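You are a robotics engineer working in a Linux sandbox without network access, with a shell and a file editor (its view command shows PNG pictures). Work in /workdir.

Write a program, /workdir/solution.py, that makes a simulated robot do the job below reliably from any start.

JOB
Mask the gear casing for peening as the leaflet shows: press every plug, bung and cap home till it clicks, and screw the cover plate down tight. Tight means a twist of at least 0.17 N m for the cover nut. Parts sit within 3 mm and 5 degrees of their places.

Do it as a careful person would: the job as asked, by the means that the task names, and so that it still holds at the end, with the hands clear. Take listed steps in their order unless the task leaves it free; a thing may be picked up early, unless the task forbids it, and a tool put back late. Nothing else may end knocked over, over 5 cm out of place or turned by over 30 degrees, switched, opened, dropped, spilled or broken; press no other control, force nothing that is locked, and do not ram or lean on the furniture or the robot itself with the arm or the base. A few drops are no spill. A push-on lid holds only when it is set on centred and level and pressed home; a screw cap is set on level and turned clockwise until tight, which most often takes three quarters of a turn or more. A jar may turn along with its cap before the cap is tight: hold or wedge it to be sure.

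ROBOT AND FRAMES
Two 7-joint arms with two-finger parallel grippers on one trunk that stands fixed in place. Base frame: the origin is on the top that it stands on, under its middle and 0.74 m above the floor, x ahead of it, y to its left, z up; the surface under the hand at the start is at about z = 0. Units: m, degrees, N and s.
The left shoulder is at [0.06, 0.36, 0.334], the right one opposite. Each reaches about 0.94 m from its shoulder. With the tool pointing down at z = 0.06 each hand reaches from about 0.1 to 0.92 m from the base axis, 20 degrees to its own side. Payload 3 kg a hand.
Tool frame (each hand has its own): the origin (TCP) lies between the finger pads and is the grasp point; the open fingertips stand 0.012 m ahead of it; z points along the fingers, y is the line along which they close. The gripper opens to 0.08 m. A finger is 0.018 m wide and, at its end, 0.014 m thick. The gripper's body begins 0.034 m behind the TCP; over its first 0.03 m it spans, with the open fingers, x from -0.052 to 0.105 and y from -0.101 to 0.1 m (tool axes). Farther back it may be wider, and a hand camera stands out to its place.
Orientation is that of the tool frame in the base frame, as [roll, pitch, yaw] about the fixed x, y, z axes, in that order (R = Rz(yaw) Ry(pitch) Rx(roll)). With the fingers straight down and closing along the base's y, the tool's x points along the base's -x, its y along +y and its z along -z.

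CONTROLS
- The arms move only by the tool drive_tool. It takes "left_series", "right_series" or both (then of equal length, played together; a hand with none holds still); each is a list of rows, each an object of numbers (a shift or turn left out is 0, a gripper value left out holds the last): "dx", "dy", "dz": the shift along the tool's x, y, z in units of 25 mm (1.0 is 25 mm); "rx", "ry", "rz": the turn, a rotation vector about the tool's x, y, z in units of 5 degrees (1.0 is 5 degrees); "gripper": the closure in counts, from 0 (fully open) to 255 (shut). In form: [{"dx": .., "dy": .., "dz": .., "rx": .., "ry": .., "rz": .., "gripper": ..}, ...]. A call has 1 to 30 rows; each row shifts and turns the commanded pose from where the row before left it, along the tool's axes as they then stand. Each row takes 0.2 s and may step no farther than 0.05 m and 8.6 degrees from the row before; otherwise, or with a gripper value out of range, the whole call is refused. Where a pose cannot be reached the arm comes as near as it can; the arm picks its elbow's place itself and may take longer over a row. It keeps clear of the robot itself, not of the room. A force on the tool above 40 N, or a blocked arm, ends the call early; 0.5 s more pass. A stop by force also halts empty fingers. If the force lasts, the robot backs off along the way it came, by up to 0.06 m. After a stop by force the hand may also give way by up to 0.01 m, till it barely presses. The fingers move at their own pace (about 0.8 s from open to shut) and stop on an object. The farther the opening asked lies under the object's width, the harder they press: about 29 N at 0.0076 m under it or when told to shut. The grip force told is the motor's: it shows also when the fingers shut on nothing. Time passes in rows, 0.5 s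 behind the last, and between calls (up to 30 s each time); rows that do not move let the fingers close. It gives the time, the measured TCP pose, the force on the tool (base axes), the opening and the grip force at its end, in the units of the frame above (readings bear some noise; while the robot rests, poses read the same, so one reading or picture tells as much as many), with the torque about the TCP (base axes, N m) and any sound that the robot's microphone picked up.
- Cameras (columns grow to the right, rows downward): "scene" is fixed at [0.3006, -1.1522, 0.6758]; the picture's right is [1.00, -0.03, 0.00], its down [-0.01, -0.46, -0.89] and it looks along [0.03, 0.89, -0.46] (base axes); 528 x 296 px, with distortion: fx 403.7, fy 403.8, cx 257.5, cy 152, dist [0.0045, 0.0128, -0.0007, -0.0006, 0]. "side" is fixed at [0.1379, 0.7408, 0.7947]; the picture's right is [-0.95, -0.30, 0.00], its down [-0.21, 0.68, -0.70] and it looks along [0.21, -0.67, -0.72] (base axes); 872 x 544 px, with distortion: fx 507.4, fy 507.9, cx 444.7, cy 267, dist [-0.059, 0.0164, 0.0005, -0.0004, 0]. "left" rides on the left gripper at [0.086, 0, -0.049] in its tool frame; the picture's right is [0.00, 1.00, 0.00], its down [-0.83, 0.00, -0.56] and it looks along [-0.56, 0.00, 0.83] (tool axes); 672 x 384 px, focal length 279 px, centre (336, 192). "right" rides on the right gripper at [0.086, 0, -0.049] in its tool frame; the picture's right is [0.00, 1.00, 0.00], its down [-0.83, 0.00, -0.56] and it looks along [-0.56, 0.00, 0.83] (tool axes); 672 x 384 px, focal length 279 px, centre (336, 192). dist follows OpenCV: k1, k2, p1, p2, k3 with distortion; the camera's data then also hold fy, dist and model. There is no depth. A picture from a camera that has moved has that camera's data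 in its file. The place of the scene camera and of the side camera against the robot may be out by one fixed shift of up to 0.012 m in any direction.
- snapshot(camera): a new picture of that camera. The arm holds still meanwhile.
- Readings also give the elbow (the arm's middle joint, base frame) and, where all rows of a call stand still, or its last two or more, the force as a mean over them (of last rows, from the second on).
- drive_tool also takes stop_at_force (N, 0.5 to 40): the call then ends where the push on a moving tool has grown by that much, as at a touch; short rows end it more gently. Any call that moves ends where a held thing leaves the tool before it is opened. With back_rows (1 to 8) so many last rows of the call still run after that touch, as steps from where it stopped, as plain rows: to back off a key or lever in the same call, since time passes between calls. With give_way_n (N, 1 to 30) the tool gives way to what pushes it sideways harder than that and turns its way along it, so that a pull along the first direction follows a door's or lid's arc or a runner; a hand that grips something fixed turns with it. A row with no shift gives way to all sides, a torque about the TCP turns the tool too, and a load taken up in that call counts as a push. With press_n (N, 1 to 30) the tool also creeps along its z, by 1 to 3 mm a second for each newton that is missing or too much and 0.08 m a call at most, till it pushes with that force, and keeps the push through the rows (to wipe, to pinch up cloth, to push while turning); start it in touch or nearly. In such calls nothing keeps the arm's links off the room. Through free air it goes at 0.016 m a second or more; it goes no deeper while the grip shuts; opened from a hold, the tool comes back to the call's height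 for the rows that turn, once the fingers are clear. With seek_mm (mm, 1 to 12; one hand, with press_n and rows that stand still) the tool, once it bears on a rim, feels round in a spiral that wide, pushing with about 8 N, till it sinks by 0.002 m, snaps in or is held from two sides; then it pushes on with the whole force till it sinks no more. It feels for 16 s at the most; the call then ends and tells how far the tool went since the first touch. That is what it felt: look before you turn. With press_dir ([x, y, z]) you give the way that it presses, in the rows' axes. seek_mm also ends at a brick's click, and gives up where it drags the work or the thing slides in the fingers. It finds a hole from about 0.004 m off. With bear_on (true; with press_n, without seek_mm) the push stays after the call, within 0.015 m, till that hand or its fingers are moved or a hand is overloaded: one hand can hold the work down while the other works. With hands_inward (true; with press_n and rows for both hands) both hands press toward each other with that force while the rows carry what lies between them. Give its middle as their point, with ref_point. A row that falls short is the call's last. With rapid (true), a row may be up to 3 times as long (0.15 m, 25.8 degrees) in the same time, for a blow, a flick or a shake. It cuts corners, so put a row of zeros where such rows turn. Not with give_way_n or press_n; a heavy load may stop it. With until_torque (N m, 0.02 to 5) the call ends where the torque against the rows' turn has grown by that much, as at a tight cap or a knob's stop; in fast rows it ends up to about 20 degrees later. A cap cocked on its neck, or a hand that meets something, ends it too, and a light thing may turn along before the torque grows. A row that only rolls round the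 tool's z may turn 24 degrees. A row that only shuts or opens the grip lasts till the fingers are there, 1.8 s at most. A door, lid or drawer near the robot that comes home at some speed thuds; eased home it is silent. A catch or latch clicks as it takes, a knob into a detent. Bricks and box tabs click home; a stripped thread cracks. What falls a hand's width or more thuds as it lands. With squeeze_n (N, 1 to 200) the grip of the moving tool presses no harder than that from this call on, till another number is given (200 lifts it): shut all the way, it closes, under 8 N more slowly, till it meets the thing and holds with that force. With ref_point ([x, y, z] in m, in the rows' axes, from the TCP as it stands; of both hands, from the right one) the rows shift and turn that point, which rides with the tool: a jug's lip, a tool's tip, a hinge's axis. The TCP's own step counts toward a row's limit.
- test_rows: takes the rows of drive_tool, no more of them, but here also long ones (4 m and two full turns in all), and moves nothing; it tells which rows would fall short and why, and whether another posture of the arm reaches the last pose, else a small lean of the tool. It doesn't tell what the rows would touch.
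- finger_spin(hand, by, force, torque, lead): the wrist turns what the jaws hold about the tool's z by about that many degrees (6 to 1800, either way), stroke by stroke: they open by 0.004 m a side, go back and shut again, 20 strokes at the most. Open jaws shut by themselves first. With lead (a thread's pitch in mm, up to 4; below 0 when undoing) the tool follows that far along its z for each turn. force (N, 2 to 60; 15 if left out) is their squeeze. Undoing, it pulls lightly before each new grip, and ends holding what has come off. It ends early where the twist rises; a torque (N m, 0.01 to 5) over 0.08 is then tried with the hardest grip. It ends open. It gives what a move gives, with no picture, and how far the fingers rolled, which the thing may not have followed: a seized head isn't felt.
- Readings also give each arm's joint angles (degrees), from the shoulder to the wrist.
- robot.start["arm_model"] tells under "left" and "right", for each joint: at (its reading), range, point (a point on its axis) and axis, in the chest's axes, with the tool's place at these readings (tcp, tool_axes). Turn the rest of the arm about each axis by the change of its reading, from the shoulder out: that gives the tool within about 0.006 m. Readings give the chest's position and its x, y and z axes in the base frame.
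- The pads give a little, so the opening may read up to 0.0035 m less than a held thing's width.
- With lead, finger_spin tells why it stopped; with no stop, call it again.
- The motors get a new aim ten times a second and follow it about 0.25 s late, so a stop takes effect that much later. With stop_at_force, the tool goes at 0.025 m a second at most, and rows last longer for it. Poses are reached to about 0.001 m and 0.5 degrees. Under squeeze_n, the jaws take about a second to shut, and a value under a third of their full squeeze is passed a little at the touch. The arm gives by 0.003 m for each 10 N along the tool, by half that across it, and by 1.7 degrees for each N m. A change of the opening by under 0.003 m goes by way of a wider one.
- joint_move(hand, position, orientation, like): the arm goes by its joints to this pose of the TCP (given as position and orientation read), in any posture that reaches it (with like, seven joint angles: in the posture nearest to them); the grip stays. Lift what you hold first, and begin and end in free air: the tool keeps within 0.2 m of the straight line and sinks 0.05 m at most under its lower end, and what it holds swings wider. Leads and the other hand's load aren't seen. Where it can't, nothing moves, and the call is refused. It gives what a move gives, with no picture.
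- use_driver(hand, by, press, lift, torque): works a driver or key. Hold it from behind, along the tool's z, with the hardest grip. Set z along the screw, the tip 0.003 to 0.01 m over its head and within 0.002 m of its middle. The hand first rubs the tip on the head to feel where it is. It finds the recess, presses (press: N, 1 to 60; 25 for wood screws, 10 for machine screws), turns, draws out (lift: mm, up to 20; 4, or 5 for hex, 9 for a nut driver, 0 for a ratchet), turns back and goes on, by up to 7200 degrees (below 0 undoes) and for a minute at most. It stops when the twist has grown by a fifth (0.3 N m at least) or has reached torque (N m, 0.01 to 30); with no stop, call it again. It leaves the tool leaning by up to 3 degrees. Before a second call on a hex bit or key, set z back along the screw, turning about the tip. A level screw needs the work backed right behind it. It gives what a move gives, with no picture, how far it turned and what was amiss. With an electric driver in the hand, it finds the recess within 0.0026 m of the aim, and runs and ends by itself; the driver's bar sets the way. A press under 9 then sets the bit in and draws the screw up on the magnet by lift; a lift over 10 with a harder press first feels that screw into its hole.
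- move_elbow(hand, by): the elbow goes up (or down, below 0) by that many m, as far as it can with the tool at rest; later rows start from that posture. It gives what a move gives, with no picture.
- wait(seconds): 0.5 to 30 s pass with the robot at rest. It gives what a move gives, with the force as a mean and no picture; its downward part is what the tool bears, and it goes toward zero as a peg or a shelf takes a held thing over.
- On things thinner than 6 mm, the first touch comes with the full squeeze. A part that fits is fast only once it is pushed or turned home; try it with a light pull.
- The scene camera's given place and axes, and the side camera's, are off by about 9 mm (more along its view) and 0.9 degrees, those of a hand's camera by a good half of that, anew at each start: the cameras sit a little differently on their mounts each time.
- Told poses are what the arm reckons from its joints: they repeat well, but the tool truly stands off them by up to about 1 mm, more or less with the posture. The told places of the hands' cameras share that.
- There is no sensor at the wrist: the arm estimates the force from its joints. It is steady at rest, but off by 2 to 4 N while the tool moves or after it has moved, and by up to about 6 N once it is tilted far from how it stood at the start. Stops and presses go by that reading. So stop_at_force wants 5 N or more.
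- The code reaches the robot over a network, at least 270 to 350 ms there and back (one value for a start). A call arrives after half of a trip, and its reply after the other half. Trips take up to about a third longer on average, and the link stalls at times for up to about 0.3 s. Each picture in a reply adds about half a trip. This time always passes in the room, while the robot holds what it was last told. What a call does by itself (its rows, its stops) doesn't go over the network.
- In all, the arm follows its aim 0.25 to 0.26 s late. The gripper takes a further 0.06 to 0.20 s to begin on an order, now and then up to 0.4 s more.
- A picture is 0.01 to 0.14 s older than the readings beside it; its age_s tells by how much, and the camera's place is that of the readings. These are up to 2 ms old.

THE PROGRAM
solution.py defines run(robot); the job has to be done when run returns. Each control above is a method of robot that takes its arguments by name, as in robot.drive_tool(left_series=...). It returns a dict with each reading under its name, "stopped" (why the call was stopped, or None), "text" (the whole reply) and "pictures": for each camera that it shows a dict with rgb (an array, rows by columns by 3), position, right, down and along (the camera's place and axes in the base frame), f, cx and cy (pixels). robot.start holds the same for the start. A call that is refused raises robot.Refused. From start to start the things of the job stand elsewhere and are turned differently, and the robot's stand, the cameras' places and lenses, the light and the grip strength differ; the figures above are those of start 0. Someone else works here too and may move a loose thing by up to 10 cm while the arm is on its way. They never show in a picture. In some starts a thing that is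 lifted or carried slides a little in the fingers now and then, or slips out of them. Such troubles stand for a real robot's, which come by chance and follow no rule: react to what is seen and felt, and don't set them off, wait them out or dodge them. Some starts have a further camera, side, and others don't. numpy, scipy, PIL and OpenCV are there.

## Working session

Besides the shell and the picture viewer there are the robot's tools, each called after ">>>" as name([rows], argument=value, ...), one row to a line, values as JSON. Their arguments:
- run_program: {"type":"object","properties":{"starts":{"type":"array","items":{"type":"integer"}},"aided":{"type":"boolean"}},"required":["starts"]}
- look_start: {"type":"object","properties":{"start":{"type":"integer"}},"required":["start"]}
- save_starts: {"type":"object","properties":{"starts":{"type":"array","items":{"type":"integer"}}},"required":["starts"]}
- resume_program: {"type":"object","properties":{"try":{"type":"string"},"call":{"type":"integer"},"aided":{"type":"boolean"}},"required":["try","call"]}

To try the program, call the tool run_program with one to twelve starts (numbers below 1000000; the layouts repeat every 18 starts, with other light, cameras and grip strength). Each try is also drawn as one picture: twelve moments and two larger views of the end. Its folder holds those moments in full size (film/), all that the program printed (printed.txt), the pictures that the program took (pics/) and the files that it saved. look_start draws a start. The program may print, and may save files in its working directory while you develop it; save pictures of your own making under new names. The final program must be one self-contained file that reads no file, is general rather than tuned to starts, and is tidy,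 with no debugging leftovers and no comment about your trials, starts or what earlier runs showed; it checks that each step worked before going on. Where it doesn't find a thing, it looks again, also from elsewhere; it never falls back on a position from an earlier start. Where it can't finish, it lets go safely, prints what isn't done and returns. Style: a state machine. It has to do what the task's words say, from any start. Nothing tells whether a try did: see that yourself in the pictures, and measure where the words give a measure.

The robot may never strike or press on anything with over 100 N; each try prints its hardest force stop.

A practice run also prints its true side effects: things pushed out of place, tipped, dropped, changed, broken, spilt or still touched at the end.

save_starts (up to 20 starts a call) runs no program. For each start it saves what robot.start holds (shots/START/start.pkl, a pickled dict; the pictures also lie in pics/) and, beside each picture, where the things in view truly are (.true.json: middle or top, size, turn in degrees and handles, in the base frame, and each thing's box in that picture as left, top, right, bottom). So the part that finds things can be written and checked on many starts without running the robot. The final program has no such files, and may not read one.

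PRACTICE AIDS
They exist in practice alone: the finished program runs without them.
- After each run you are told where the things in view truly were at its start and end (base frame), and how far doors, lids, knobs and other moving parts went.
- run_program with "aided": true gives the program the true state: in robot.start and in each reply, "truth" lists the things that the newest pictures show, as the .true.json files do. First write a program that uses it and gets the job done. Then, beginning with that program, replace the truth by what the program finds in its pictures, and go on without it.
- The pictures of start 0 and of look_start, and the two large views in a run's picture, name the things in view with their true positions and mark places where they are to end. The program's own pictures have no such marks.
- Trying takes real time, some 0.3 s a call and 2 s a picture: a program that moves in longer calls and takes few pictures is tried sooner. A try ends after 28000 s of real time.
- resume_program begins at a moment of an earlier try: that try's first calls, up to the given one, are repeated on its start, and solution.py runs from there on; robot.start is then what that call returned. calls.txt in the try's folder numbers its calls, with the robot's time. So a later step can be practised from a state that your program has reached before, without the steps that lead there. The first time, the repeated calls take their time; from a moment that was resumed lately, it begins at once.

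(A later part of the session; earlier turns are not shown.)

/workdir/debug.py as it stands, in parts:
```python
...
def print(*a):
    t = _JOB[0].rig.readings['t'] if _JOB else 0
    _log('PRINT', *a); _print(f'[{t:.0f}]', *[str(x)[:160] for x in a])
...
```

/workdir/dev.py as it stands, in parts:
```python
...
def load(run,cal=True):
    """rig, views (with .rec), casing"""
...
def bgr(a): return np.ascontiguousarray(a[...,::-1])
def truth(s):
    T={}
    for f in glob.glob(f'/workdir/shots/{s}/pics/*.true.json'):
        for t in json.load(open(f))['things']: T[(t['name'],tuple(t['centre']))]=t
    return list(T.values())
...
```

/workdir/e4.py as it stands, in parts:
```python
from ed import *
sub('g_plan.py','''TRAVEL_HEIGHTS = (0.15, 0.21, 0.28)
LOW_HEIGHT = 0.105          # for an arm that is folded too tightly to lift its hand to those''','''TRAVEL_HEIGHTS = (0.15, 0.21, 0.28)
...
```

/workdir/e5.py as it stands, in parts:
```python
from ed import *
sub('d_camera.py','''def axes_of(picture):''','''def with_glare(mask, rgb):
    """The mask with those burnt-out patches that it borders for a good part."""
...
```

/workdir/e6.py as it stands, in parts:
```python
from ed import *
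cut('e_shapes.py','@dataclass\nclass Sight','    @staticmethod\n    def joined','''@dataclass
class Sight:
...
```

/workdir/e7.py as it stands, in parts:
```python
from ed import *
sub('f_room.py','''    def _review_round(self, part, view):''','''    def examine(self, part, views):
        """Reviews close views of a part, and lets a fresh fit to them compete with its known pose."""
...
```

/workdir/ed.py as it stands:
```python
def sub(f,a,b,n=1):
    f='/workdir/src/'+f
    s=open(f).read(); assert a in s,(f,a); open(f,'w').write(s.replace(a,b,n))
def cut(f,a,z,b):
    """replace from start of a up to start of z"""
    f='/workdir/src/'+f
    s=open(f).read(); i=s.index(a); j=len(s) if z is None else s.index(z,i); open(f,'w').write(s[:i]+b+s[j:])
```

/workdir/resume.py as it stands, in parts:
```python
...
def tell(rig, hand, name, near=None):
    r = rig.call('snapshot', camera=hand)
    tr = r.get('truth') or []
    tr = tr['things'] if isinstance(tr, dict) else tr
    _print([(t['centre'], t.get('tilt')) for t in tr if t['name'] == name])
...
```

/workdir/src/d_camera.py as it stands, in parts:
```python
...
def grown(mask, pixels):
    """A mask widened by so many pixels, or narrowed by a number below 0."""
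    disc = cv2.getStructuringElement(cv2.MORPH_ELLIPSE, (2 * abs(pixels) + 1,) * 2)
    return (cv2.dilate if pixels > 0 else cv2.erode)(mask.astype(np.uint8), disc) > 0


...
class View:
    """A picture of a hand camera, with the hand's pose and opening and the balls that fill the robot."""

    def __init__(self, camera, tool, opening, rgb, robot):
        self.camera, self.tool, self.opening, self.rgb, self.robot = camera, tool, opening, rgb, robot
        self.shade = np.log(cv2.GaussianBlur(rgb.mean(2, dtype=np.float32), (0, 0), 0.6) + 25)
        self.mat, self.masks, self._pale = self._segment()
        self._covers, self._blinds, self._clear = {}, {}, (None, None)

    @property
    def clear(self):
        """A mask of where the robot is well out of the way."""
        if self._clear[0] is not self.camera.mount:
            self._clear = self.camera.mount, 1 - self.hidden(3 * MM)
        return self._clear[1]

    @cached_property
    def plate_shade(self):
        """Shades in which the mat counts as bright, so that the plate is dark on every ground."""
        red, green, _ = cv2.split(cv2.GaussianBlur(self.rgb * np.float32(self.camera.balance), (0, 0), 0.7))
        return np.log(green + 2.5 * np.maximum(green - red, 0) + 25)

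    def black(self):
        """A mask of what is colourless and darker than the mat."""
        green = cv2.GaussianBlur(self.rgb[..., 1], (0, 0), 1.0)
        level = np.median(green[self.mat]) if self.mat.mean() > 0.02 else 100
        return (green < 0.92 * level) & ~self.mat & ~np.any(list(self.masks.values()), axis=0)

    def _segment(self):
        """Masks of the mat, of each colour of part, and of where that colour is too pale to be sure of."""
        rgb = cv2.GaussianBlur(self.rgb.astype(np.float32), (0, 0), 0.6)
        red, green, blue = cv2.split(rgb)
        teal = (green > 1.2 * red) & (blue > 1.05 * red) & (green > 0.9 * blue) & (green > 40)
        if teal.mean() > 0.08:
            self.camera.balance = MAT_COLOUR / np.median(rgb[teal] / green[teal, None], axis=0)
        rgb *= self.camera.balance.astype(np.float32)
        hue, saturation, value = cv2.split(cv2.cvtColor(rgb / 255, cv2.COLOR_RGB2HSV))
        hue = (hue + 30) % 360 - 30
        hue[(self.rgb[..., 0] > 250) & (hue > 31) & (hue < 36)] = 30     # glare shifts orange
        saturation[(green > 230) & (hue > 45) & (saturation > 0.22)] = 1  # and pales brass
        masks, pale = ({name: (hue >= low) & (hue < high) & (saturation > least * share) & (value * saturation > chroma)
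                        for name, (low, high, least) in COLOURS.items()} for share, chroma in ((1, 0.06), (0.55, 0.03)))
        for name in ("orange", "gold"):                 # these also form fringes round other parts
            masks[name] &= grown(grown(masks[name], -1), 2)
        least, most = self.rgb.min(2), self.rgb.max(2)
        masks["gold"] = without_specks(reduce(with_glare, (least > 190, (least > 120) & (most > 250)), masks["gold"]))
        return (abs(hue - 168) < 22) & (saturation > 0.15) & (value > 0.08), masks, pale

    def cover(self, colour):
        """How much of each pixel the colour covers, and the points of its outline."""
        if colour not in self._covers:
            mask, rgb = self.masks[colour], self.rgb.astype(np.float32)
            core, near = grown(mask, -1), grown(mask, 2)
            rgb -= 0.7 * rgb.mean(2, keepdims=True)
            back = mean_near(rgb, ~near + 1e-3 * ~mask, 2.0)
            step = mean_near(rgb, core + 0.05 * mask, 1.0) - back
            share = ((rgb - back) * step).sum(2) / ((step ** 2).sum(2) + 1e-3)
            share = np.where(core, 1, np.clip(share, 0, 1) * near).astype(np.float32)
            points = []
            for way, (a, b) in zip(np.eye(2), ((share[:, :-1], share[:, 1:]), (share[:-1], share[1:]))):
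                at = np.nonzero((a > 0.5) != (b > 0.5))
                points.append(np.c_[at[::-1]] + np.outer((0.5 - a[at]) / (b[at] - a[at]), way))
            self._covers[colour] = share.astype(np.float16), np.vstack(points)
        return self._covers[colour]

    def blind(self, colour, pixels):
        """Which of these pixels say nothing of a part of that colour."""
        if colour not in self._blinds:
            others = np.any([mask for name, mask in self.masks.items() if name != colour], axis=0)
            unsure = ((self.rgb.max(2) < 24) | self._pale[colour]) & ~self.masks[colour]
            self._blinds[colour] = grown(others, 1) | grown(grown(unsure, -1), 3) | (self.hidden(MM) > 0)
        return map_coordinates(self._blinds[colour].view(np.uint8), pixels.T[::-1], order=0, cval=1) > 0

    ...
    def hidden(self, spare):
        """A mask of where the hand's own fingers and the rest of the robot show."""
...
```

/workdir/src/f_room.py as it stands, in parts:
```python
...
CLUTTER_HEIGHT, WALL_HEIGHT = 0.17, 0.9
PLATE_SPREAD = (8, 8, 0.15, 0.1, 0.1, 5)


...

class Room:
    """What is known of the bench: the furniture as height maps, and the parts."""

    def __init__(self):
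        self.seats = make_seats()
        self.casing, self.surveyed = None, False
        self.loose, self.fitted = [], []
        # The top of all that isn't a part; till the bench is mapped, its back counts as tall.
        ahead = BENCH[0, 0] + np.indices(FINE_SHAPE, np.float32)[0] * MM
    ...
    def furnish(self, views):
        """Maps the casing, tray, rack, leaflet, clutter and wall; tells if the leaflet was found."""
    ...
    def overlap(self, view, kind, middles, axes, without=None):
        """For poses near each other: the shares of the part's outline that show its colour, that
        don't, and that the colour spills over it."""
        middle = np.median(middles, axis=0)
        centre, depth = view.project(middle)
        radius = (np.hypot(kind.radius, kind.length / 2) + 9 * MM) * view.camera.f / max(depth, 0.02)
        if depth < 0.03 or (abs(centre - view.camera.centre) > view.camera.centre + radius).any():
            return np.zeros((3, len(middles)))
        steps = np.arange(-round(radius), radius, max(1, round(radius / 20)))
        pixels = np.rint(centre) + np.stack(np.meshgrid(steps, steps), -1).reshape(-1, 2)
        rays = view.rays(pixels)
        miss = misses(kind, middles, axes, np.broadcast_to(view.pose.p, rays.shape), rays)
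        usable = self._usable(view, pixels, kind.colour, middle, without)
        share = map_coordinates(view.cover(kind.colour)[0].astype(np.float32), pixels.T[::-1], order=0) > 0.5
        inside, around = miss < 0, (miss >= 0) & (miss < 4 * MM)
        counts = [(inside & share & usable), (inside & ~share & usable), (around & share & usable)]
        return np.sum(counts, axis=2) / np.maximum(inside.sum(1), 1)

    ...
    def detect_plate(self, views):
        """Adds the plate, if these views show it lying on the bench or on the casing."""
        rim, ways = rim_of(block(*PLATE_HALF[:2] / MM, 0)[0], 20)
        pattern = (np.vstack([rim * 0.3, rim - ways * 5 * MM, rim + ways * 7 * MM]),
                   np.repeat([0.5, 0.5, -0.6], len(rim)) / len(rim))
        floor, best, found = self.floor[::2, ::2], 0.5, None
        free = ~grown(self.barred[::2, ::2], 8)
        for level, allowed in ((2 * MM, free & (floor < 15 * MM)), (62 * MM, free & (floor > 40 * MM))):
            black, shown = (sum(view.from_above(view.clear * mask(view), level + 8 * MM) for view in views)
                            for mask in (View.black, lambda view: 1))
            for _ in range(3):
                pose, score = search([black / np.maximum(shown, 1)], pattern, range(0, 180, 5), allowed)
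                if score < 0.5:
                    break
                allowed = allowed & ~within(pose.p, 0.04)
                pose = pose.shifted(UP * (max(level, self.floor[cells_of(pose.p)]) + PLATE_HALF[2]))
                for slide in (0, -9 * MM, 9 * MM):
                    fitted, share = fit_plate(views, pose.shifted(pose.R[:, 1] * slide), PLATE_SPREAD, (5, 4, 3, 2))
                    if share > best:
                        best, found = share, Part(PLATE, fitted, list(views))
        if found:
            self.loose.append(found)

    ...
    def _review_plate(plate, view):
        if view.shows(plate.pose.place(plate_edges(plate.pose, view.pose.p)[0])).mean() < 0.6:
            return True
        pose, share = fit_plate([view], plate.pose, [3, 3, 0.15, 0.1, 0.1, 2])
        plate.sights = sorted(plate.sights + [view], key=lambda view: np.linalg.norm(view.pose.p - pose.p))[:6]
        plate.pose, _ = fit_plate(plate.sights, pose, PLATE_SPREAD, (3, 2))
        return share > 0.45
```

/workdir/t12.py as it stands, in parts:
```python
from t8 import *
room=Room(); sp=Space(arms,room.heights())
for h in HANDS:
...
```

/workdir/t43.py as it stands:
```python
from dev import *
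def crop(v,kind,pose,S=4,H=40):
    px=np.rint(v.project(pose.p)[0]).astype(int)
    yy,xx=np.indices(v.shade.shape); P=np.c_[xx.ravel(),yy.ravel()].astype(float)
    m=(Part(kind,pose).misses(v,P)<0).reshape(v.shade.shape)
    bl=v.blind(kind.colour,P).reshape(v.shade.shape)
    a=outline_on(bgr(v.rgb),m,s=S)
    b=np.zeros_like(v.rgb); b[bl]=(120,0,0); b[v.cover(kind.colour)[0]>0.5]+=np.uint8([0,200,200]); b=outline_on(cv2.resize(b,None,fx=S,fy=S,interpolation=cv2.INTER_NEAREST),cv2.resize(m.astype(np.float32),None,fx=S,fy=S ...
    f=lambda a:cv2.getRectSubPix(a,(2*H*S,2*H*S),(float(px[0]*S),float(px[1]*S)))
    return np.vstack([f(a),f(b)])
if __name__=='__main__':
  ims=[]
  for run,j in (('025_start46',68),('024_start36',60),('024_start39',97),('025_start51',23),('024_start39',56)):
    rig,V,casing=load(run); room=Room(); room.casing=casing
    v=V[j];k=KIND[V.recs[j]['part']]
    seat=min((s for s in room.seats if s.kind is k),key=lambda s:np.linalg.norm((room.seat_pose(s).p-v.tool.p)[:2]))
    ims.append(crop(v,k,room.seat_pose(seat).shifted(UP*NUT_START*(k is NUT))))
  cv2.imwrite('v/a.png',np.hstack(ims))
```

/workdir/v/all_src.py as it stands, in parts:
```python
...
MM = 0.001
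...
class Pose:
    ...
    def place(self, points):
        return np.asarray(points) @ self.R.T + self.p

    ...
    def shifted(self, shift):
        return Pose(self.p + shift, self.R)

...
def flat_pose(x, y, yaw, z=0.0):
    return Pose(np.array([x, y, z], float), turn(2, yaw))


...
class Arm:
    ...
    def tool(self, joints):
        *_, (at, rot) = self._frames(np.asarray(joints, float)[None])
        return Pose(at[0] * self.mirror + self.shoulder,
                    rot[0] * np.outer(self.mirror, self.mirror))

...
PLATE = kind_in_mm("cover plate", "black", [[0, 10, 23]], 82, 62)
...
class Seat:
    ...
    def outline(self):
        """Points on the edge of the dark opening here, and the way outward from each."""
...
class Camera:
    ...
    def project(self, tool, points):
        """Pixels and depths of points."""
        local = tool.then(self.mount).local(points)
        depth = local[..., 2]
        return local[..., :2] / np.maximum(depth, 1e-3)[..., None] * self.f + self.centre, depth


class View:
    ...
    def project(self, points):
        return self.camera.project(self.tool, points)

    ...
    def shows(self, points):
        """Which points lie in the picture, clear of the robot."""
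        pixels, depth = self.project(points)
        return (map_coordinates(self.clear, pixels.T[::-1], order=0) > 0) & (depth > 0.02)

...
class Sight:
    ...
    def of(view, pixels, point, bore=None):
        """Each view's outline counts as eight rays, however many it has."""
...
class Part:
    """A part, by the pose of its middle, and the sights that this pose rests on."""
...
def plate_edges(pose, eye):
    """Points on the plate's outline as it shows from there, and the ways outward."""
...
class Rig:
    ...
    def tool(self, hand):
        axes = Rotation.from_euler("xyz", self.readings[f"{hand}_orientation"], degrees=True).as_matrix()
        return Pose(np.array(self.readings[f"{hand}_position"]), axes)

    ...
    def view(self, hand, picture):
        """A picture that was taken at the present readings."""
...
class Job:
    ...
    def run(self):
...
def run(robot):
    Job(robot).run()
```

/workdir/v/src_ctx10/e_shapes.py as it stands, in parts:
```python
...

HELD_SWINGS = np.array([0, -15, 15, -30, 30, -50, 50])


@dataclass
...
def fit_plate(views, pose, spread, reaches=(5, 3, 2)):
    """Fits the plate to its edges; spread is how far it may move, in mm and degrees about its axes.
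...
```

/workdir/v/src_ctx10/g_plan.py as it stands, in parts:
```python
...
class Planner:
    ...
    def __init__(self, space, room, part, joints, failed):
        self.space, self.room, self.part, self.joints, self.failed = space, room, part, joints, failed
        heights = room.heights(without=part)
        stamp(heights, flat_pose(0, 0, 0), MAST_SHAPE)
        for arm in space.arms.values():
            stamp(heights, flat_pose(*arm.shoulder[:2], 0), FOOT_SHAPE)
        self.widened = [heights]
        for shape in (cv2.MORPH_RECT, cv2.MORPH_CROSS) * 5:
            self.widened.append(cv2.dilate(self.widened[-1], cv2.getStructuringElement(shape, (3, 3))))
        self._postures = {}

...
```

View /workdir/runs/026_start67/film.png

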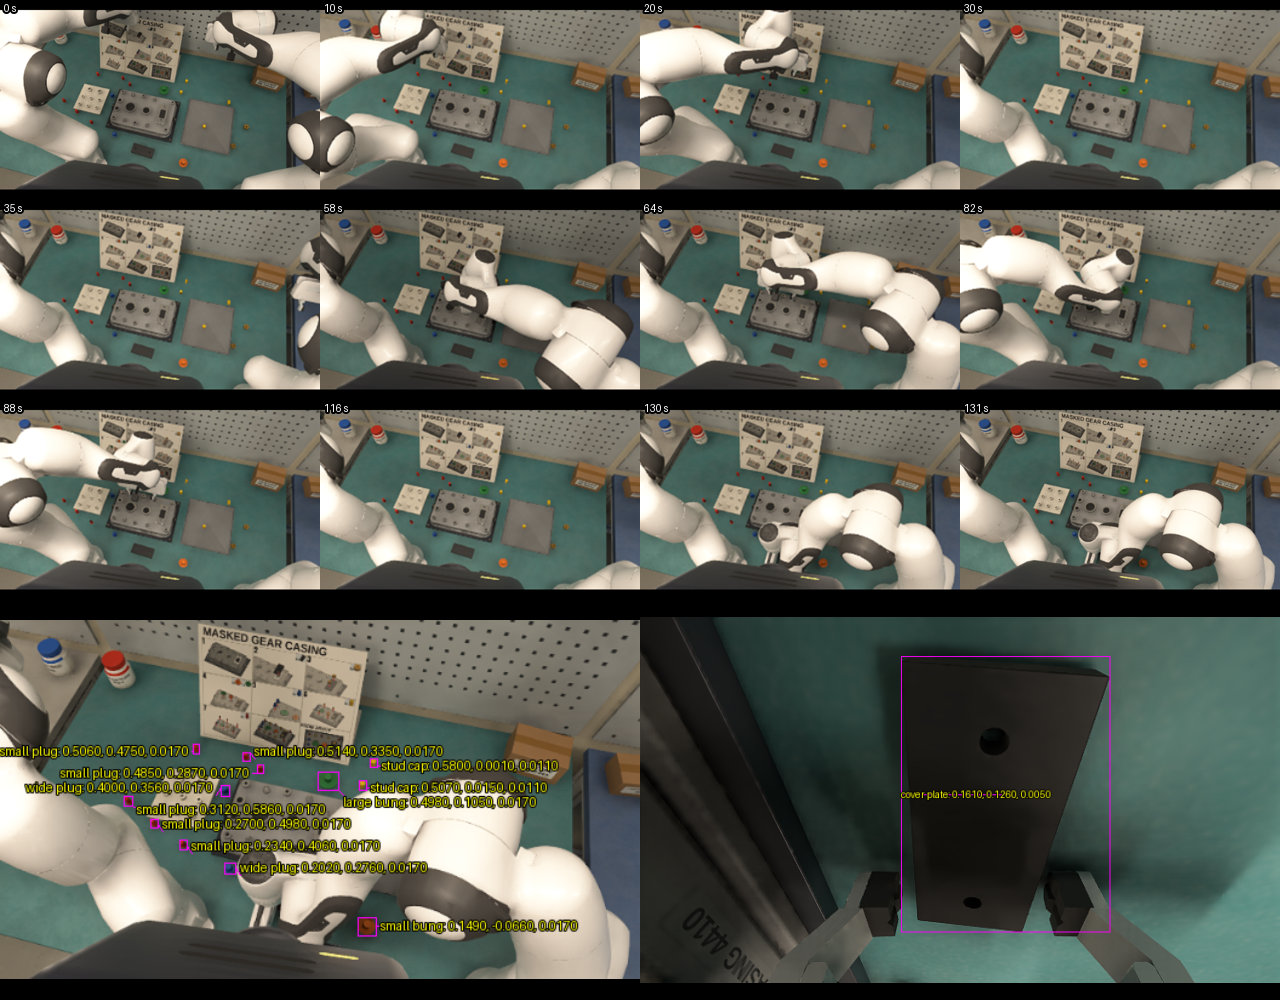

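```bash
cd /workdir; cat > v/e.py <<'E'
import sys; sys.path.insert(0,'/workdir')
from ed import *
sub('d_camera.py','''        self.mat, self.masks, self._pale = self._segment()
        self._covers, self._blinds, self._clear = {}, {}, (None, None)
''','''        self.mat, self.masks, self._unsure = self._segment()
        self._covers, self._clear = {}, (None, None)
''')
sub('d_camera.py','''    @cached_property
    def plate_shade(self):''','''    @cached_property
    def _on_robot(self):
        return self.hidden(MM)

    @cached_property
    def plate_shade(self):''')
sub('d_camera.py','''"""Masks of the mat, of each colour of part, and of where that colour is too pale to be sure of."""''',
'''"""Masks of the mat, of each colour of part, and of where it is too pale, dark or covered to tell."""''')
sub('d_camera.py','''        return (abs(hue - 168) < 22) & (saturation > 0.15) & (value > 0.08), masks, pale
''','''        unsure = {name: grown(np.any([masks[other] for other in masks if other != name], axis=0), 1)
                  | grown(grown(((most < 24) | pale[name]) & ~masks[name], -1), 3) for name in masks}
        return (abs(hue - 168) < 22) & (saturation > 0.15) & (value > 0.08), masks, unsure
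''')
sub('d_camera.py','''"""How much of each pixel the colour covers, and the points of its outline."""''','''"""A mask of the pixels that the colour covers by half or more, and the points of its outline."""''')
sub('d_camera.py','''share.astype(np.float16), np.vstack(points)''','''(share > 0.5).view(np.uint8), np.vstack(points)''')
cut('d_camera.py','''        if colour not in self._blinds:''','''    @property
    def pose''','''        return map_coordinates(self._unsure[colour] | self._on_robot, pixels.T[::-1], order=0, cval=1) > 0

''')
sub('f_room.py','''map_coordinates(view.cover(kind.colour)[0].astype(np.float32), pixels.T[::-1], order=0) > 0.5''','''map_coordinates(view.cover(kind.colour)[0], pixels.T[::-1], order=0) > 0''')
sub('f_room.py','''Part(PLATE, fitted, list(views))''','''Part(PLATE, fitted, nearest_views(views, fitted.p))''')
sub('f_room.py','''sorted(plate.sights + [view], key=lambda view: np.linalg.norm(view.pose.p - pose.p))[:6]''','''nearest_views(plate.sights + [view], pose.p)''')
sub('f_room.py','''class Room:''','''def nearest_views(views, point):
    return sorted(views, key=lambda view: np.linalg.norm(view.pose.p - point))[:6]


class Room:''')
sub('g_plan.py','''        self.widened = [heights]
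        for shape in (cv2.MORPH_RECT, cv2.MORPH_CROSS) * 5:
            self.widened.append(cv2.dilate(self.widened[-1], cv2.getStructuringElement(shape, (3, 3))))
''','''        self.widened = [heights.astype(np.float16)]          # by 0 to 10 mm
        for shape in (cv2.MORPH_RECT, cv2.MORPH_CROSS) * 5:
            heights = cv2.dilate(heights, cv2.getStructuringElement(shape, (3, 3)))
            self.widened.append(heights.astype(np.float16))
''')
E
python3 v/e.py; sed -i 's/^sp=Space/del vs,V\nsp=Space/' t45.py;  OMP_NUM_THREADS=1 python3 t45.py | tr '\n' ';'; grep -n "PRINT" runs/026_start{53,54,55,57}/log.txt
```

```text
start 10 peak 10;import 94 peak 93;views 187 peak 197;find 222 peak 222;furnish 245 peak 246;detect 247 peak 247;plate 258 peak 258;space 275 peak 298;planner 275 peak 298;plan 276 peak 298;planner 290 peak 298;plan 293 peak 298;runs/026_start53/log.txt:549:PRINT The stud cap hasn't clicked home.
runs/026_start53/log.txt:948:PRINT The casing is masked.
runs/026_start54/log.txt:507:PRINT The fingers didn't get the stud cap.
runs/026_start54/log.txt:869:PRINT The casing is masked.
runs/026_start55/log.txt:62:PRINT The cover plate doesn't lie as planned.
runs/026_start55/log.txt:115:PRINT The cover plate doesn't lie as planned.
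runs/026_start55/log.txt:165:PRINT The cover plate doesn't lie as planned.
runs/026_start55/log.txt:359:PRINT The cover nut doesn't lie as planned.
runs/026_start55/log.txt:1013:PRINT The small plug has left the fingers.
runs/026_start55/log.txt:1110:PRINT The casing is masked.
runs/026_start57/log.txt:409:PRINT The wide plug has left the fingers.
runs/026_start57/log.txt:648:PRINT The stud cap has left the fingers.
runs/026_start57/log.txt:712:PRINT The stud cap has shifted in the fingers.
runs/026_start57/log.txt:1024:PRINT The casing is masked.
```

```bash
cd /workdir; cat > sl.sh <<'E'
#!/bin/bash
# sl.sh run from_line to_line
sed -n "$2,$3p" /workdir/runs/$1/log.txt | grep -v snapshot | sed -E "s/ e \[[^]]*\]//; s/ q \[[^]]*\]//; s/the force on the tool changed by as much as was asked/FSTOP/; s/; the commanded.*//; s/stop_at_force/saf/; s/ +/ /g; s/\[ /[/g" | cut -c1-170
E
chmod +x sl.sh; ./sl.sh 026_start53 516 610; echo; ./sl.sh 026_start54 492 535
```

```text
 310 t817.0 joint l [482.7 -158.5 150.1] d0 F [-0.4 0.1 0. ] g0.0/16 
 311 t819.2 drive4 l [482.9 -158.1 65.2] F [-0.4 -0.4 -1.2] g29.1/0 
 plan left stud cap [483.3 -158.1 11.2] t0 -> [410.1 42.1 67. ] cost 3.2 0.7 1.1 th7 o0.0 z15.1 w14 cpu 1.2
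 TRUE [483. -158. 11.] tilt 0 tool est [483.3 -158.1 11.2]
GRIP stud cap
 313 t825.0 drive15 l [483.1 -157.8 15.7] F [1.1 -0.7 -0.1] g29.1/0 {'saf': 10}
 314 t826.4 drive1 l [483.1 -157.9 15.8] F [1.1 -0.6 0.1] g14.3/22 
 315 t828.5 drive6 l [482.5 -157.9 150.6] F [-0.1 -0.6 -0.7] g14.3/22 
 held [-0.6 -0. 4.4] lean 7.1 -0.0 
 TRUE [483. -157. 146.] tilt 0 tool [-1.2 0.7 4.5] est 
CARRY stud cap
 316 t831.0 joint l [409.7 42. 150.2] d2 F [0.2 -0.2 -1.8] g14.3/22 
 317 t832.6 drive3 l [409.8 42.4 104.5] F [0.4 0.5 -1.1] g14.3/22 
 in_hand True
 held [-0.6 0. 4.4] lean 7.1 -0.0 shift [1.5 -0.1 0. ]
 TRUE [410. 43. 100.] tilt 1 tool [-0.6 0.6 4.5] est 
SET stud cap
 319 t838.6 drive20 l [410.9 42.1 72.8] F [-2.5 2.8 2.6] g14.3/22 {'saf': 18} STOP 20 (left): FSTOP
 TRUE [410. 43. 68.] tilt 5 tool [0.5 0.6 4.9] est 
RELEASE stud cap
 320 t841.9 drive5 l [410.7 42. 148.8] F [-0.1 -0.5 -1.2] g23.4/0 
 shows_at ('stud cap', np.True_)
 TRUE [410. 43. 69.] tilt 0 tool est 
CHOOSE 
PRESS stud cap
 322 t844.5 joint l [409.9 42.2 150. ] d2 F [-0.8 0.3 -1.1] g23.4/0 
 323 t846.1 drive3 l [410.1 42.1 104.8] F [0.7 -0.5 0.5] g0.0/16 
 324 t849.3 drive11 l [410.5 41.3 92.1] F [-3.4 1.4 18.9] g0.0/16 {'saf': 22} heard: snap
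 325 t850.9 drive3 l [410.8 40.9 92.1] F [-5.3 2.5 24. ] g0.0/16 {'saf': 30}
 326 t852.7 drive4 l [409.9 42. 150.1] F [0.6 -1.5 -1.4] g0.0/16 
PRINT The stud cap hasn't clicked home.
 TRUE [410. 43. 69.] tilt 0 tool est 
EXAMINE stud cap
 327 t855.0 joint l [419.1 47.1 150. ] d1 F [0.1 0.2 -1.6] g0.0/16 
 330 t860.6 joint l [415. 33.2 150. ] d3 F [0.5 -0.5 -1.3] g0.0/16 
 casing [339.9 -31.4 0. ] 0.05
 stud cap [410.1 42.6 67.2] t3 n2 11.1
CHOOSE 
 plan left stud cap [410.1 42.6 67.2] t3 -> [410.1 42.1 67. ] cost 3.1 1.0 1.3 th0 o0.0 z13.6 w10 cpu 0.8
APPROACH stud cap
 333 t865.8 joint l [410.9 42.4 149.8] d6 F [-0.7 -0.3 -2. ] g0.0/16 
 334 t867.2 drive2 l [410.3 43.1 120.1] F [-0.1 -0.2 -0.9] g25.1/0 
 plan left stud cap [410.2 42.7 67.9] t3 -> [410.1 42.1 67. ] cost 3.1 1.0 1.3 th0 o0.0 z13.6 w10 cpu 0.6
 TRUE [410. 43. 69.] tilt 0 tool est [410.2 42.7 67.9]
GRIP stud cap
 336 t872.9 drive17 l [409.9 42.7 70.3] F [-0.2 0.1 -0.9] g25.1/0 {'saf': 10}
 337 t874.3 drive1 l [410.2 42.8 70.4] F [1.8 -0.4 -1.3] g13.9/22 
 338 t876.1 drive4 l [409.5 42.7 150.3] F [0.5 -0.5 -1.8] g13.7/22 heard: pop
 held [-0.2 0. 2.4] lean -0.0 0.0 
 TRUE [409. 43. 148.] tilt 1 tool [0.3 -0.3 2.3] est 
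CARRY stud cap
 339 t877.6 joint l [409.7 42. 149.4] d1 F [-0.9 -0.8 -0.8] g13.7/22 
 340 t879.2 drive3 l [410. 42.1 102.2] F [-0.1 -0.7 -1.5] g13.7/22 
 in_hand True
 held [-0.2 0. 1.9] lean -0.0 0.0 shift [1.1 -0.4 0. ]
 TRUE [410. 42. 101.] tilt 3 tool [-0.1 -0.1 1.2] est 
SET stud cap
 342 t885.4 drive20 l [410.1 43.2 69.3] F [0. -1.1 -0.2] g13.7/22 {'saf': 18} heard: snap STOP 20 (left): FSTOP
 TRUE [410. 43. 67.] tilt 2 tool [-0.1 -0.2 2.3] est 
RELEASE stud cap
 343 t887.8 drive6 l [410.2 41.6 149.9] F [-0.5 -0.6 -1.1] g22.6/0 
 shows_at ('stud cap', np.True_)
 TRUE [410. 43. 67.] tilt 0 tool est 
CHOOSE 
PRESS stud cap
 345 t890.5 drive3 l [410.1 41.4 104.4] F [-0.5 -0.1 -0.3] g0.0/17 
 346 t893.8 drive11 l [410.7 41.4 91. ] F [-3.7 1.5 16.2] g0.0/18 {'saf': 22}
 347 t895.4 drive3 l [411.2 41. 90.9] F [-4.9 2. 20.9] g0.0/17 {'saf': 30}
 348 t897.2 drive4 l [409.9 41.9 149.6] F [0.3 0. -1.7] g0.0/18 
 TRUE [410. 43. 67.] tilt 0 tool est 
CHOOSE 
 plan left stud cap [147. -202.3 11.1] t1 -> [269.6 -67.9 67. ] cost 2.6 0.5 1.3 th0 o0.0 z13.6 w18 cpu 0.5
APPROACH stud cap
 349 t899.8 joint l [147.1 -202.6 149.6] d0 F [0.3 0.8 -0.7] g0.0/17 
 350 t901.6 drive4 l [147.2 -202.1 63.4] F [-0.3 -0.9 -0.6] g33.1/0 
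 plan left stud cap [147.2 -202.3 11. ] t1 -> [269.6 -67.9 67. ] cost 2.6 0.5 1.4 th0 o0.0 z13.6 w18 cpu 0.5
 TRUE [147. -201. 11.] tilt 0 tool est [147.2 -202.3 11. ]
GRIP stud cap
 352 t908.2 drive17 l [147.6 -201.9 13.9] F [0.7 -0.4 -1.7] g33.1/0 {'saf': 10}
 353 t910.1 drive1 l [147.6 -201.9 13.9] F [0.6 -0.4 -1.8] g14.6/22 
 354 t912.3 drive6 l [147.1 -202.2 149.7] F [-1.4 -0.5 -1.6] g14.6/22 
 held [-0.5 -0. 2.9] lean 0.3 0.0 
 TRUE [147. -202. 147.] tilt 0 tool [0.2 -0.2 2.7] est 
CARRY stud cap
 355 t914.3 joint l [269.8 -67.4 150.4] d3 F [-1.2 -1.7 -1.1] g14.6/22 
 356 t915.9 drive3 l [269.8 -68. 102.4] F [0.3 -0.3 -2. ] g14.6/22 

 TRUE [410. 143. 67.] tilt 0 tool est 
CHOOSE 
 plan left stud cap [178.5 -320.6 11.3] t0 -> [410.2 32.6 67. ] cost 6.6 2.4 1.4 th28 o7.5 z18.1 w10 cpu 1.2
APPROACH stud cap
 289 t671.0 joint r [570.5 -549.5 264.6] d4 F [0.8 0.5 1. ] g0.0/29 
 290 t673.6 joint r [369.7 -817.7 318.5] d2 F [2.7 1.5 0.6] g0.0/30 
 291 t677.8 joint l [508.3 162.1 268.1] d2 F [1. 1. 0.] g0.0/29 
 292 t681.3 joint l [184.1 -318.9 149.9] d0 F [0.7 1.2 0.2] g0.0/30 
 293 t683.0 drive4 l [185.4 -318.6 68.6] F [0.9 1.1 -0.4] g25.1/0 
 plan left stud cap [178.5 -320.6 11.3] t0 -> [410.2 32.6 67. ] cost 5.9 2.0 1.1 th28 o7.5 z18.1 w10 cpu 1.2
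 TRUE [194. -262. 11.] tilt 0 tool est [178.5 -320.6 11.3]
GRIP stud cap
 295 t688.3 drive15 l [186. -319. 18.6] F [-0.7 1.3 0.3] g25.1/0 {'saf': 10}
 296 t689.8 drive1 l [185.9 -319. 18.6] F [-0.7 1.4 0.4] g0.0/29 
PRINT The fingers didn't get the stud cap.
 297 t692.4 drive7 l [184.8 -319.1 149.5] F [0.4 2.2 -0.1] g25.1/0 
 TRUE [194. -262. 11.] tilt 0 tool est 
EXAMINE stud cap
 298 t694.2 joint l [237.9 -320.1 210.5] d2 F [0.3 2. -1.1] g25.1/0 
 301 t698.7 joint l [207.9 -269.6 210.3] d1 F [1.1 1. -0.8] g25.1/0 
 casing [339.9 69. 0. ] 0.02
 stud cap [193.4 -261.8 10.7] t1 n3 13.1
CHOOSE 
 plan left stud cap [193.4 -261.8 10.7] t1 -> [410.2 32.6 67. ] cost 3.0 0.8 1.4 th0 o0.0 z15.1 w18 cpu 0.6
APPROACH stud cap
 304 t702.8 joint l [193.4 -261.8 149.4] d1 F [1.2 0.9 -0.2] g25.1/0 
 305 t704.5 drive4 l [193.2 -262. 64.2] F [0.9 1.6 -1.1] g33.0/0 
 plan left stud cap [193.3 -261.7 10.4] t1 -> [410.2 32.6 67. ] cost 2.9 0.8 1.3 th0 o0.0 z15.1 w18 cpu 0.5
 TRUE [194. -262. 11.] tilt 0 tool est [193.3 -261.7 10.4]
GRIP stud cap
 307 t709.3 drive15 l [193.9 -261.7 14.5] F [1. 1.6 -0.8] g33.0/0 {'saf': 10}
 308 t710.8 drive1 l [193.8 -261.7 14.4] F [0.7 1.5 -0.7] g14.1/38 
 309 t713.0 drive6 l [193. -261.8 150. ] F [-1. 0.4 -0.7] g14.1/38 
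 held [-0.3 -0. 4.1] lean 0.1 0.0 
 TRUE [193. -262. 147.] tilt 0 tool [-0.1 0.2 3. ] est 
CARRY stud cap
 310 t715.8 joint l [410.5 31.6 150.3] d2 F [0.6 1.3 -2.5] g14.1/38 
 311 t718.0 drive3 l [410.3 32.4 104.5] F [0.7 2. -0.3] g14.1/38 
 in_hand True
```

```bash
cd /workdir; ./sl.sh 026_start55 50 225 | grep -vE "joint |small plug|stud cap|bung|wide plug|cover nut \[" | cut -c1-150
```

```text
 cover plate [300.8 -265.5 8.9] t0 n16 
CHOOSE 
 plan left cover plate [300.8 -265.5 8.9] t0 -> [340.7 -73.6 67. ] cost 2.6 0.6 0.3 th0 o0.0 z13.6 w18 cpu 0.3
APPROACH cover plate
 51 t118.0 drive4 l [300.9 -265.7 67.5] F [0.1 -0.8 0.8] g64.0/0 head pan, tilt: [0.6, 64.7]
PRINT The cover plate doesn't lie as planned.
 53 t128.2 drive4 l [300.6 -264.9 149.7] F [0.1 -0.7 0.6] g64.0/0 head pan, tilt: [0.6, 64.7]
 TRUE [292. -265. 9.] tilt 0 tool est [300.7 -265.6 8.4]
CHOOSE 
SEARCH 
 casing [340.6 18.9 0. ] 0.06
 cover plate [298.4 -265.3 8.3] t0 n10 
CHOOSE 
 plan left cover plate [298.4 -265.3 8.3] t0 -> [340.7 -73.6 67. ] cost 3.6 0.9 0.6 th0 o0.0 z15.1 w18 cpu 0.1
APPROACH cover plate
 89 t201.5 drive4 l [298.3 -265. 68.1] F [0.5 -1.1 1.9] g64.0/0 head pan, tilt: [0.6, 64.7]
PRINT The cover plate doesn't lie as planned.
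 91 t203.8 drive4 l [298.8 -264.6 150.1] F [0.7 -1.9 0.1] g64.0/0 head pan, tilt: [0.6, 64.7]
 TRUE [292. -265. 9.] tilt 0 tool est [298. -264.9 7.9]
CHOOSE 
SEARCH 
 casing [340.6 18.9 0. ] 0.06
 cover plate [299.2 -265.5 9. ] t0 n10 
CHOOSE 
 plan right cover plate [299.2 -265.5 9. ] t0 -> [340.7 -73.6 67. ] cost 4.8 1.6 0.3 th35 o0.0 z16.6 w18 cpu 0.4
APPROACH cover plate
 124 t270.9 drive4 r [299.3 -265.6 70.2] F [0.5 -1.7 1.2] g64.0/0 head pan, tilt: [0.6, 64.7]
PRINT The cover plate doesn't lie as planned.
 126 t273.3 drive4 r [298.8 -265.3 150.4] F [-1.1 -1.6 -1.6] g64.0/0 head pan, tilt: [0.6, 64.7]
 TRUE [292. -265. 9.] tilt 0 tool est [299.9 -267.5 10.9]
CHOOSE 
SEARCH 
 casing [340.6 18.9 0. ] 0.06
 cover plate [292.5 -265.3 8.3] t0 n10 
CHOOSE 
 plan left cover plate [292.5 -265.3 8.3] t0 -> [340.7 -73.6 67. ] cost 4.5 1.2 0.3 th21 o3.0 z16.6 w14 cpu 0.3
APPROACH cover plate
 159 t338.6 drive4 l [292.6 -262. 69.7] F [1.3 -0.8 1.1] g60.0/0 head pan, tilt: [0.6, 64.7]
 plan left cover plate [292.4 -265.2 7.7] t0 -> [340.7 -73.6 67. ] cost 4.9 1.0 0.3 th21 o3.0 z18.1 w14 cpu 0.3
 TRUE [292. -265. 9.] tilt 0 tool est [292.4 -265.2 7.7]
GRIP cover plate
 161 t343.3 drive15 l [292.2 -261.3 20.3] F [1. -0.2 1.1] g60.0/0 {'saf': 10} head pan, tilt: [0.6, 64.7]
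 162 t345.3 drive1 l [292.1 -261.4 20.5] F [1. -0.1 1.1] g45.3/30 head pan, tilt: [0.6, 64.7]
 163 t347.4 drive6 l [292.7 -261.5 149.2] F [1.1 -0.3 -0.5] g45.3/30 head pan, tilt: [0.6, 64.7]
 held [-8.1 0. 10.4] lean 20.9 0.0 
 TRUE [292. -265. 138.] tilt 0 tool [-7.3 -0.7 9.2] est 
CARRY cover plate
 165 t351.3 drive3 l [337.9 -73.6 114.7] F [0.5 -0.2 1.1] g45.3/30 head pan, tilt: [0.6, 64.7]
```

```bash
cd /workdir; cat > t46.py <<'E'
from t43 import *
rig,V,casing=load('026_start55')
P=flat_pose(.292,-.265,0,.009); Q=flat_pose(.3008,-.2655,0,.009)
ims=[]
for j in range(16):
    v=V[j]
    if v.shows(P.p[None])[0]:
        px=v.project(P.p)[0]; S=3;H=60 if np.linalg.norm(v.pose.p-P.p)>.2 else 170; S=360/(2*H)
        row=[]
        for img in (bgr(v.rgb),cv2.cvtColor(np.uint8(np.clip((v.plate_shade-3.6)*130,0,255)),cv2.COLOR_GRAY2BGR)):
            a=cv2.resize(cv2.getRectSubPix(img,(2*H,2*H),(float(px[0]),float(px[1]))),(360,360),interpolation=cv2.INTER_CUBIC)
            if not row:
              for pose,col in ((P,(0,255,0)),):
                for q in v.project(pose.place(plate_edges(pose,v.pose.p)[0]))[0]: cv2.circle(a,tuple(np.rint((q-px+H)*S).astype(int).tolist()),1,col,-1)
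            row.append(a)
        ims.append(np.vstack(row)); print(j,v.pose.p)
cv2.imwrite('v/a.png',np.hstack(ims[:3]+ims[-2:]))
E
python3 t46.py
```

```text
4 [ 0.34 -0.48  0.38]
5 [ 0.33 -0.42  0.35]
6 [ 0.33 -0.1   0.36]
7 [ 0.31 -0.13  0.36]
8 [0.32 0.07 0.27]
9 [0.28 0.02 0.27]
12 [0.27 0.02 0.27]
14 [ 0.3  -0.18  0.11]
```

View /workdir/v/a.png

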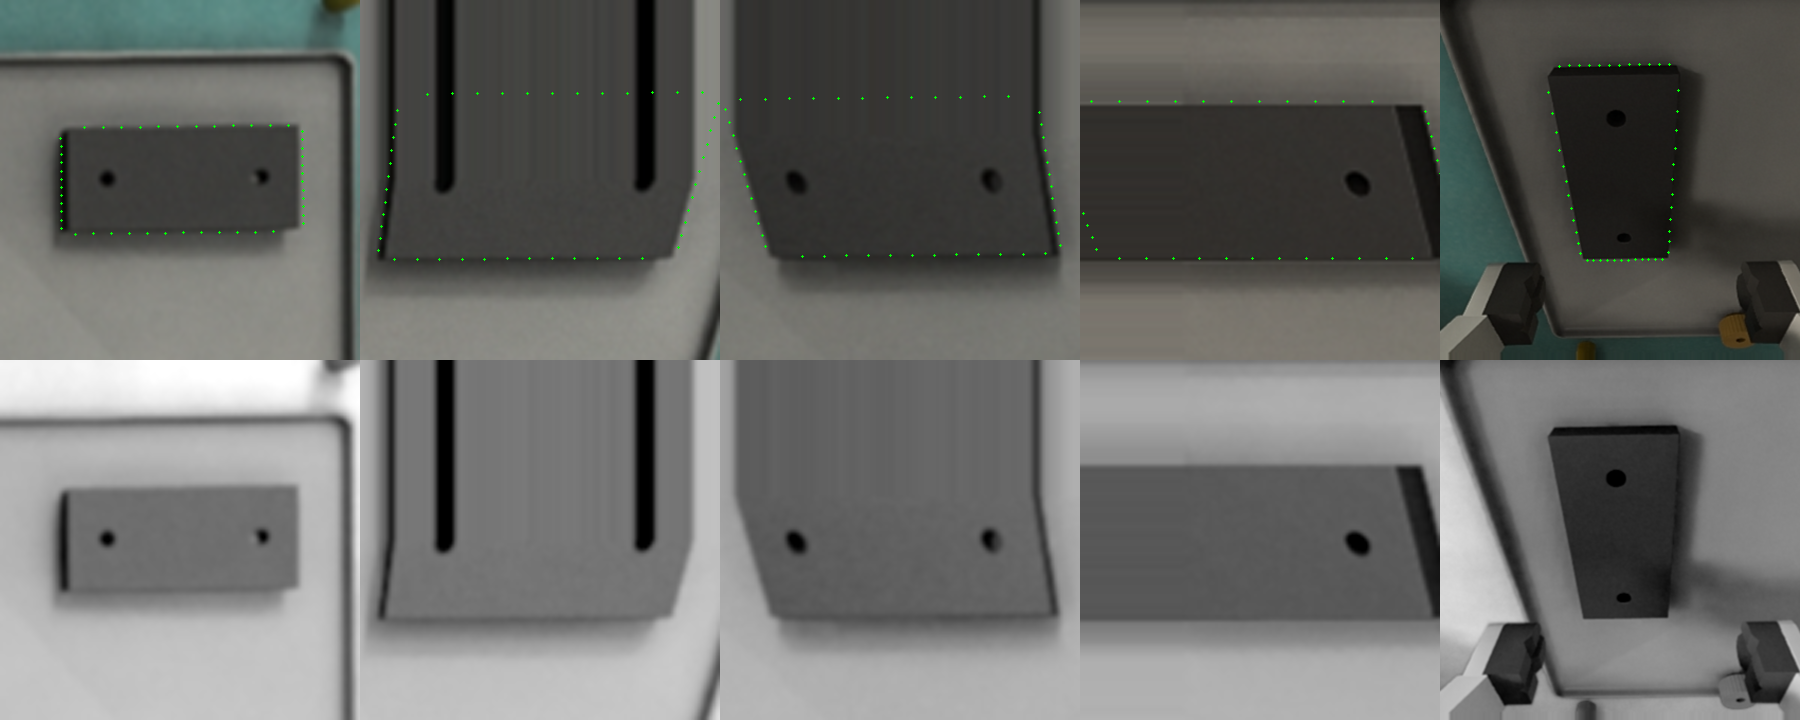

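```bash
cd /workdir; cat > v/e.py <<'E'
import sys; sys.path.insert(0,'/workdir')
from ed import *
sub('f_room.py','''                for slide in (0, -9 * MM, 9 * MM):
                    fitted, share = fit_plate(views, pose.shifted(pose.R[:, 1] * slide), PLATE_SPREAD, (5, 4, 3, 2))
                    if share > best:
                        best, found = share, Part(PLATE, fitted, nearest_views(views, fitted.p))
''','''                fitted, share = settle_plate(views, pose)
                if share > best:
                    best, found = share, Part(PLATE, fitted, nearest_views(views, fitted.p))
''')
sub('f_room.py','''        plate.sights = nearest_views(''','''        moved, better = settle_plate([view], plate.pose)
        if better > share + 0.15:
            pose, share, plate.sights = moved, better, []
        plate.sights = nearest_views(''')
sub('f_room.py','''PLATE_SPREAD = (8, 8, 0.15, 0.1, 0.1, 5)
''','')
sub('e_shapes.py','''HELD_SWINGS = np.array([0, -15, 15, -30, 30, -50, 50])
''','''HELD_SWINGS = np.array([0, -15, 15, -30, 30, -50, 50])
PLATE_SPREAD = (8, 8, 0.15, 0.1, 0.1, 5)
''')
open('/workdir/src/e_shapes.py','a').write('''

def settle_plate(views, pose):
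    """Fits the lying plate from several places round a rough pose, since its shadow has edges too."""
    best = fit_plate(views, pose, PLATE_SPREAD, (5, 4, 3, 2))
    for way in (pose.R[:, 0] * 7 * MM, pose.R[:, 1] * 9 * MM):
        others = [fit_plate(views, best[0].shifted(way * sign), PLATE_SPREAD, (5, 4, 3, 2)) for sign in (-1, 1)]
        best = max([best] + others, key=lambda fit: fit[1])
    return best
''')
E
python3 v/e.py; cat > t47.py <<'E'
from dev import *
import re
def one(run):
    cv2.setNumThreads(1)
    rig,V,casing=load(run)
    n=sum(r['state']=='survey' for r in V.recs); vs=V[:n]; vs.sort(key=lambda v:v.tool.p[2]>0.25); vs=vs[:6]+V.first+vs[6:]
    room=Room();room.casing=casing;room.furnish(vs)
    t=time.process_time(); room.detect_plate(vs); t=time.process_time()-t
    T=[x for x in truth(int(run.split('start')[1])%18) if x['name']=='cover plate'][0]['centre']
    if not room.loose: return run+' NONE'
    p=room.loose[0]; out=f'{run} {t:.0f}s e{np.round((p.pose.p-T)*1000,1)} sh{fit_plate(vs,p.pose,PLATE_SPREAD,(2,))[1]:.2f}'
    j=[i for i,r in enumerate(V.recs) if r['state']=='approach'][0]; v=V[j]
    s1=fit_plate([v],p.pose,[3,3,.15,.1,.1,2])[1]; s2=settle_plate([v],p.pose)[1]
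    ok=room._review_plate(p,v)
    tr=V.recs[j+1]['readings'].get('truth') or []; tr=tr['things'] if isinstance(tr,dict) else tr
    return out+f' | {s1:.2f} {s2:.2f} {ok} e{np.round((p.pose.p-T)*1000,1)}'
if __name__=='__main__':
    from multiprocessing import Pool
    runs=sorted(os.path.basename(os.path.dirname(d)) for d in glob.glob('runs/02[456]_start*/views.pkl'))
    for o in Pool(2).imap(one,runs): print(o,flush=True)
E
OMP_NUM_THREADS=1 python3 t47.py 2>&1 | sed 's/  */ /g; s/_start/ /'
```

```text
024 30 6s e[ 0.1 -0.4 -0.1] sh0.93 | 0.96 0.96 True e[ 0.6 -0.7 -1.2]
024 31 5s e[-0.5 0.5 -1.4] sh0.93 | 1.00 1.00 True e[-0.1 0.5 -1.4]
024 32 6s e[ 0.3 0. -1.3] sh0.93 | 0.96 0.96 True e[ 0.8 0.4 -1.1]
024 33 6s e[-0. 0. 0.1] sh0.95 | 0.88 0.88 True e[-0.3 -0.3 -1.5]
024 34 5s e[ 0.6 0.4 -0.2] sh0.87 | 1.00 1.00 True e[ 0.1 0.5 -1.6]
024 35 4s e[ 1. -0.3 -0.7] sh0.97 | 0.92 0.94 True e[ 1.8 0.3 -1.5]
024 36 6s e[ 0.6 -0.1 0.6] sh0.87 | 1.00 1.00 True e[ 0.8 -0.5 -1. ]
024 37 6s e[-0. -0.4 0.4] sh0.90 | 1.00 1.00 True e[ 0.1 -0.4 -1. ]
024 38 5s e[-0.3 -0.1 -0. ] sh0.96 | 0.54 0.60 True e[-0. -0.3 -0.1]
024 39 5s e[0.6 0.1 0. ] sh0.92 | 0.90 0.90 True e[ 1.2 0.9 -1.1]
024 40 5s e[ 0.6 -0.4 1.5] sh0.69 | 1.00 1.00 True e[-0.3 -0.7 -1.5]
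024 41 6s e[-0.3 0. -0.4] sh0.92 | 0.98 0.98 True e[-0.5 -0.4 -0.7]
025 42 5s e[ 0.6 0.5 -0.7] sh0.94 | 0.44 0.44 False e[ 0.7 0.7 -0.6]
025 43 5s e[ 0.4 0.1 -0.6] sh0.94 | 1.00 1.00 True e[ 0.8 0.2 -0.8]
025 44 4s e[-0.1 -0.1 -0.2] sh0.98 | 0.54 0.67 True e[ 0.1 -0.3 -0.5]
025 45 5s e[0.3 0.4 0.2] sh0.91 | 0.00 0.25 False e[-0.7 9.8 0.3]
025 46 5s e[ 0.6 0.1 -0.5] sh0.86 | 1.00 1.00 True e[ 0.2 -0.2 -1.2]
025 47 5s e[-0.1 0. -0.1] sh0.93 | 1.00 1.00 True e[ 0. -0.4 -0.5]
025 48 5s e[ 0.8 -0.5 0. ] sh0.98 | 1.00 1.00 True e[ 0.8 -1.2 -0.8]
025 49 5s e[-0.6 0.7 -1.4] sh0.81 | 1.00 1.00 True e[-0.4 0.4 -1.4]
025 50 6s e[ 0.2 0.2 -0.6] sh0.95 | 1.00 1.00 True e[ 0.6 0.2 -0.9]
025 51 6s e[ 0.2 -0.3 0. ] sh0.88 | 1.00 1.00 True e[-0.1 -0.8 -0.9]
025 52 6s e[ 0.2 -0.3 0.1] sh0.86 | 0.02 0.02 False e[0.4 0.2 0.1]
025 59 5s e[-0.4 -0. 0.4] sh0.87 | 0.83 0.83 True e[-0.7 -0.6 0.3]
026 53 5s e[ 0.1 -0.4 -1.5] sh0.91 | 1.00 0.98 True e[ 0.5 -0.1 -1.6]
026 54 6s e[ 0.2 -0. 0. ] sh0.95 | 1.00 1.00 True e[ 0.1 0. -0.8]
026 55 6s e[ 1. -0.5 -0.2] sh0.88 | 0.83 0.83 True e[ 0.9 -0.6 -0.6]
026 56 6s e[ 0.1 -0.3 0.1] sh0.98 | 0.79 0.79 True e[ 0.1 -0.4 -1.2]
026 57 6s e[-0.3 1. -0.5] sh0.97 | 0.88 0.88 True e[ 0.4 0.7 -0.4]
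026 58 5s e[ 0.9 -0.6 1.6] sh0.76 | 1.00 1.00 True e[ 0.1 -0.2 -1.6]
026 60 5s e[ 0.3 0.5 -0.8] sh0.97 | 0.65 0.65 True e[ 0.5 -0.2 -1.1]
026 61 5s e[ 0.4 -0.1 0.1] sh0.97 | 1.00 1.00 True e[ 0.7 -0.4 -0.6]
026 62 5s e[-0. 0. -0.3] sh0.97 | 0.79 0.81 True e[-0.1 -0.4 -0.6]
026 63 6s e[-0.1 0.8 0.1] sh0.91 | 0.94 0.94 True e[-0.5 0.2 -0.7]
026 69 6s e[0.1 0. 0.4] sh0.93 | 1.00 1.00 True e[ 0.1 -0.5 -0.8]
```

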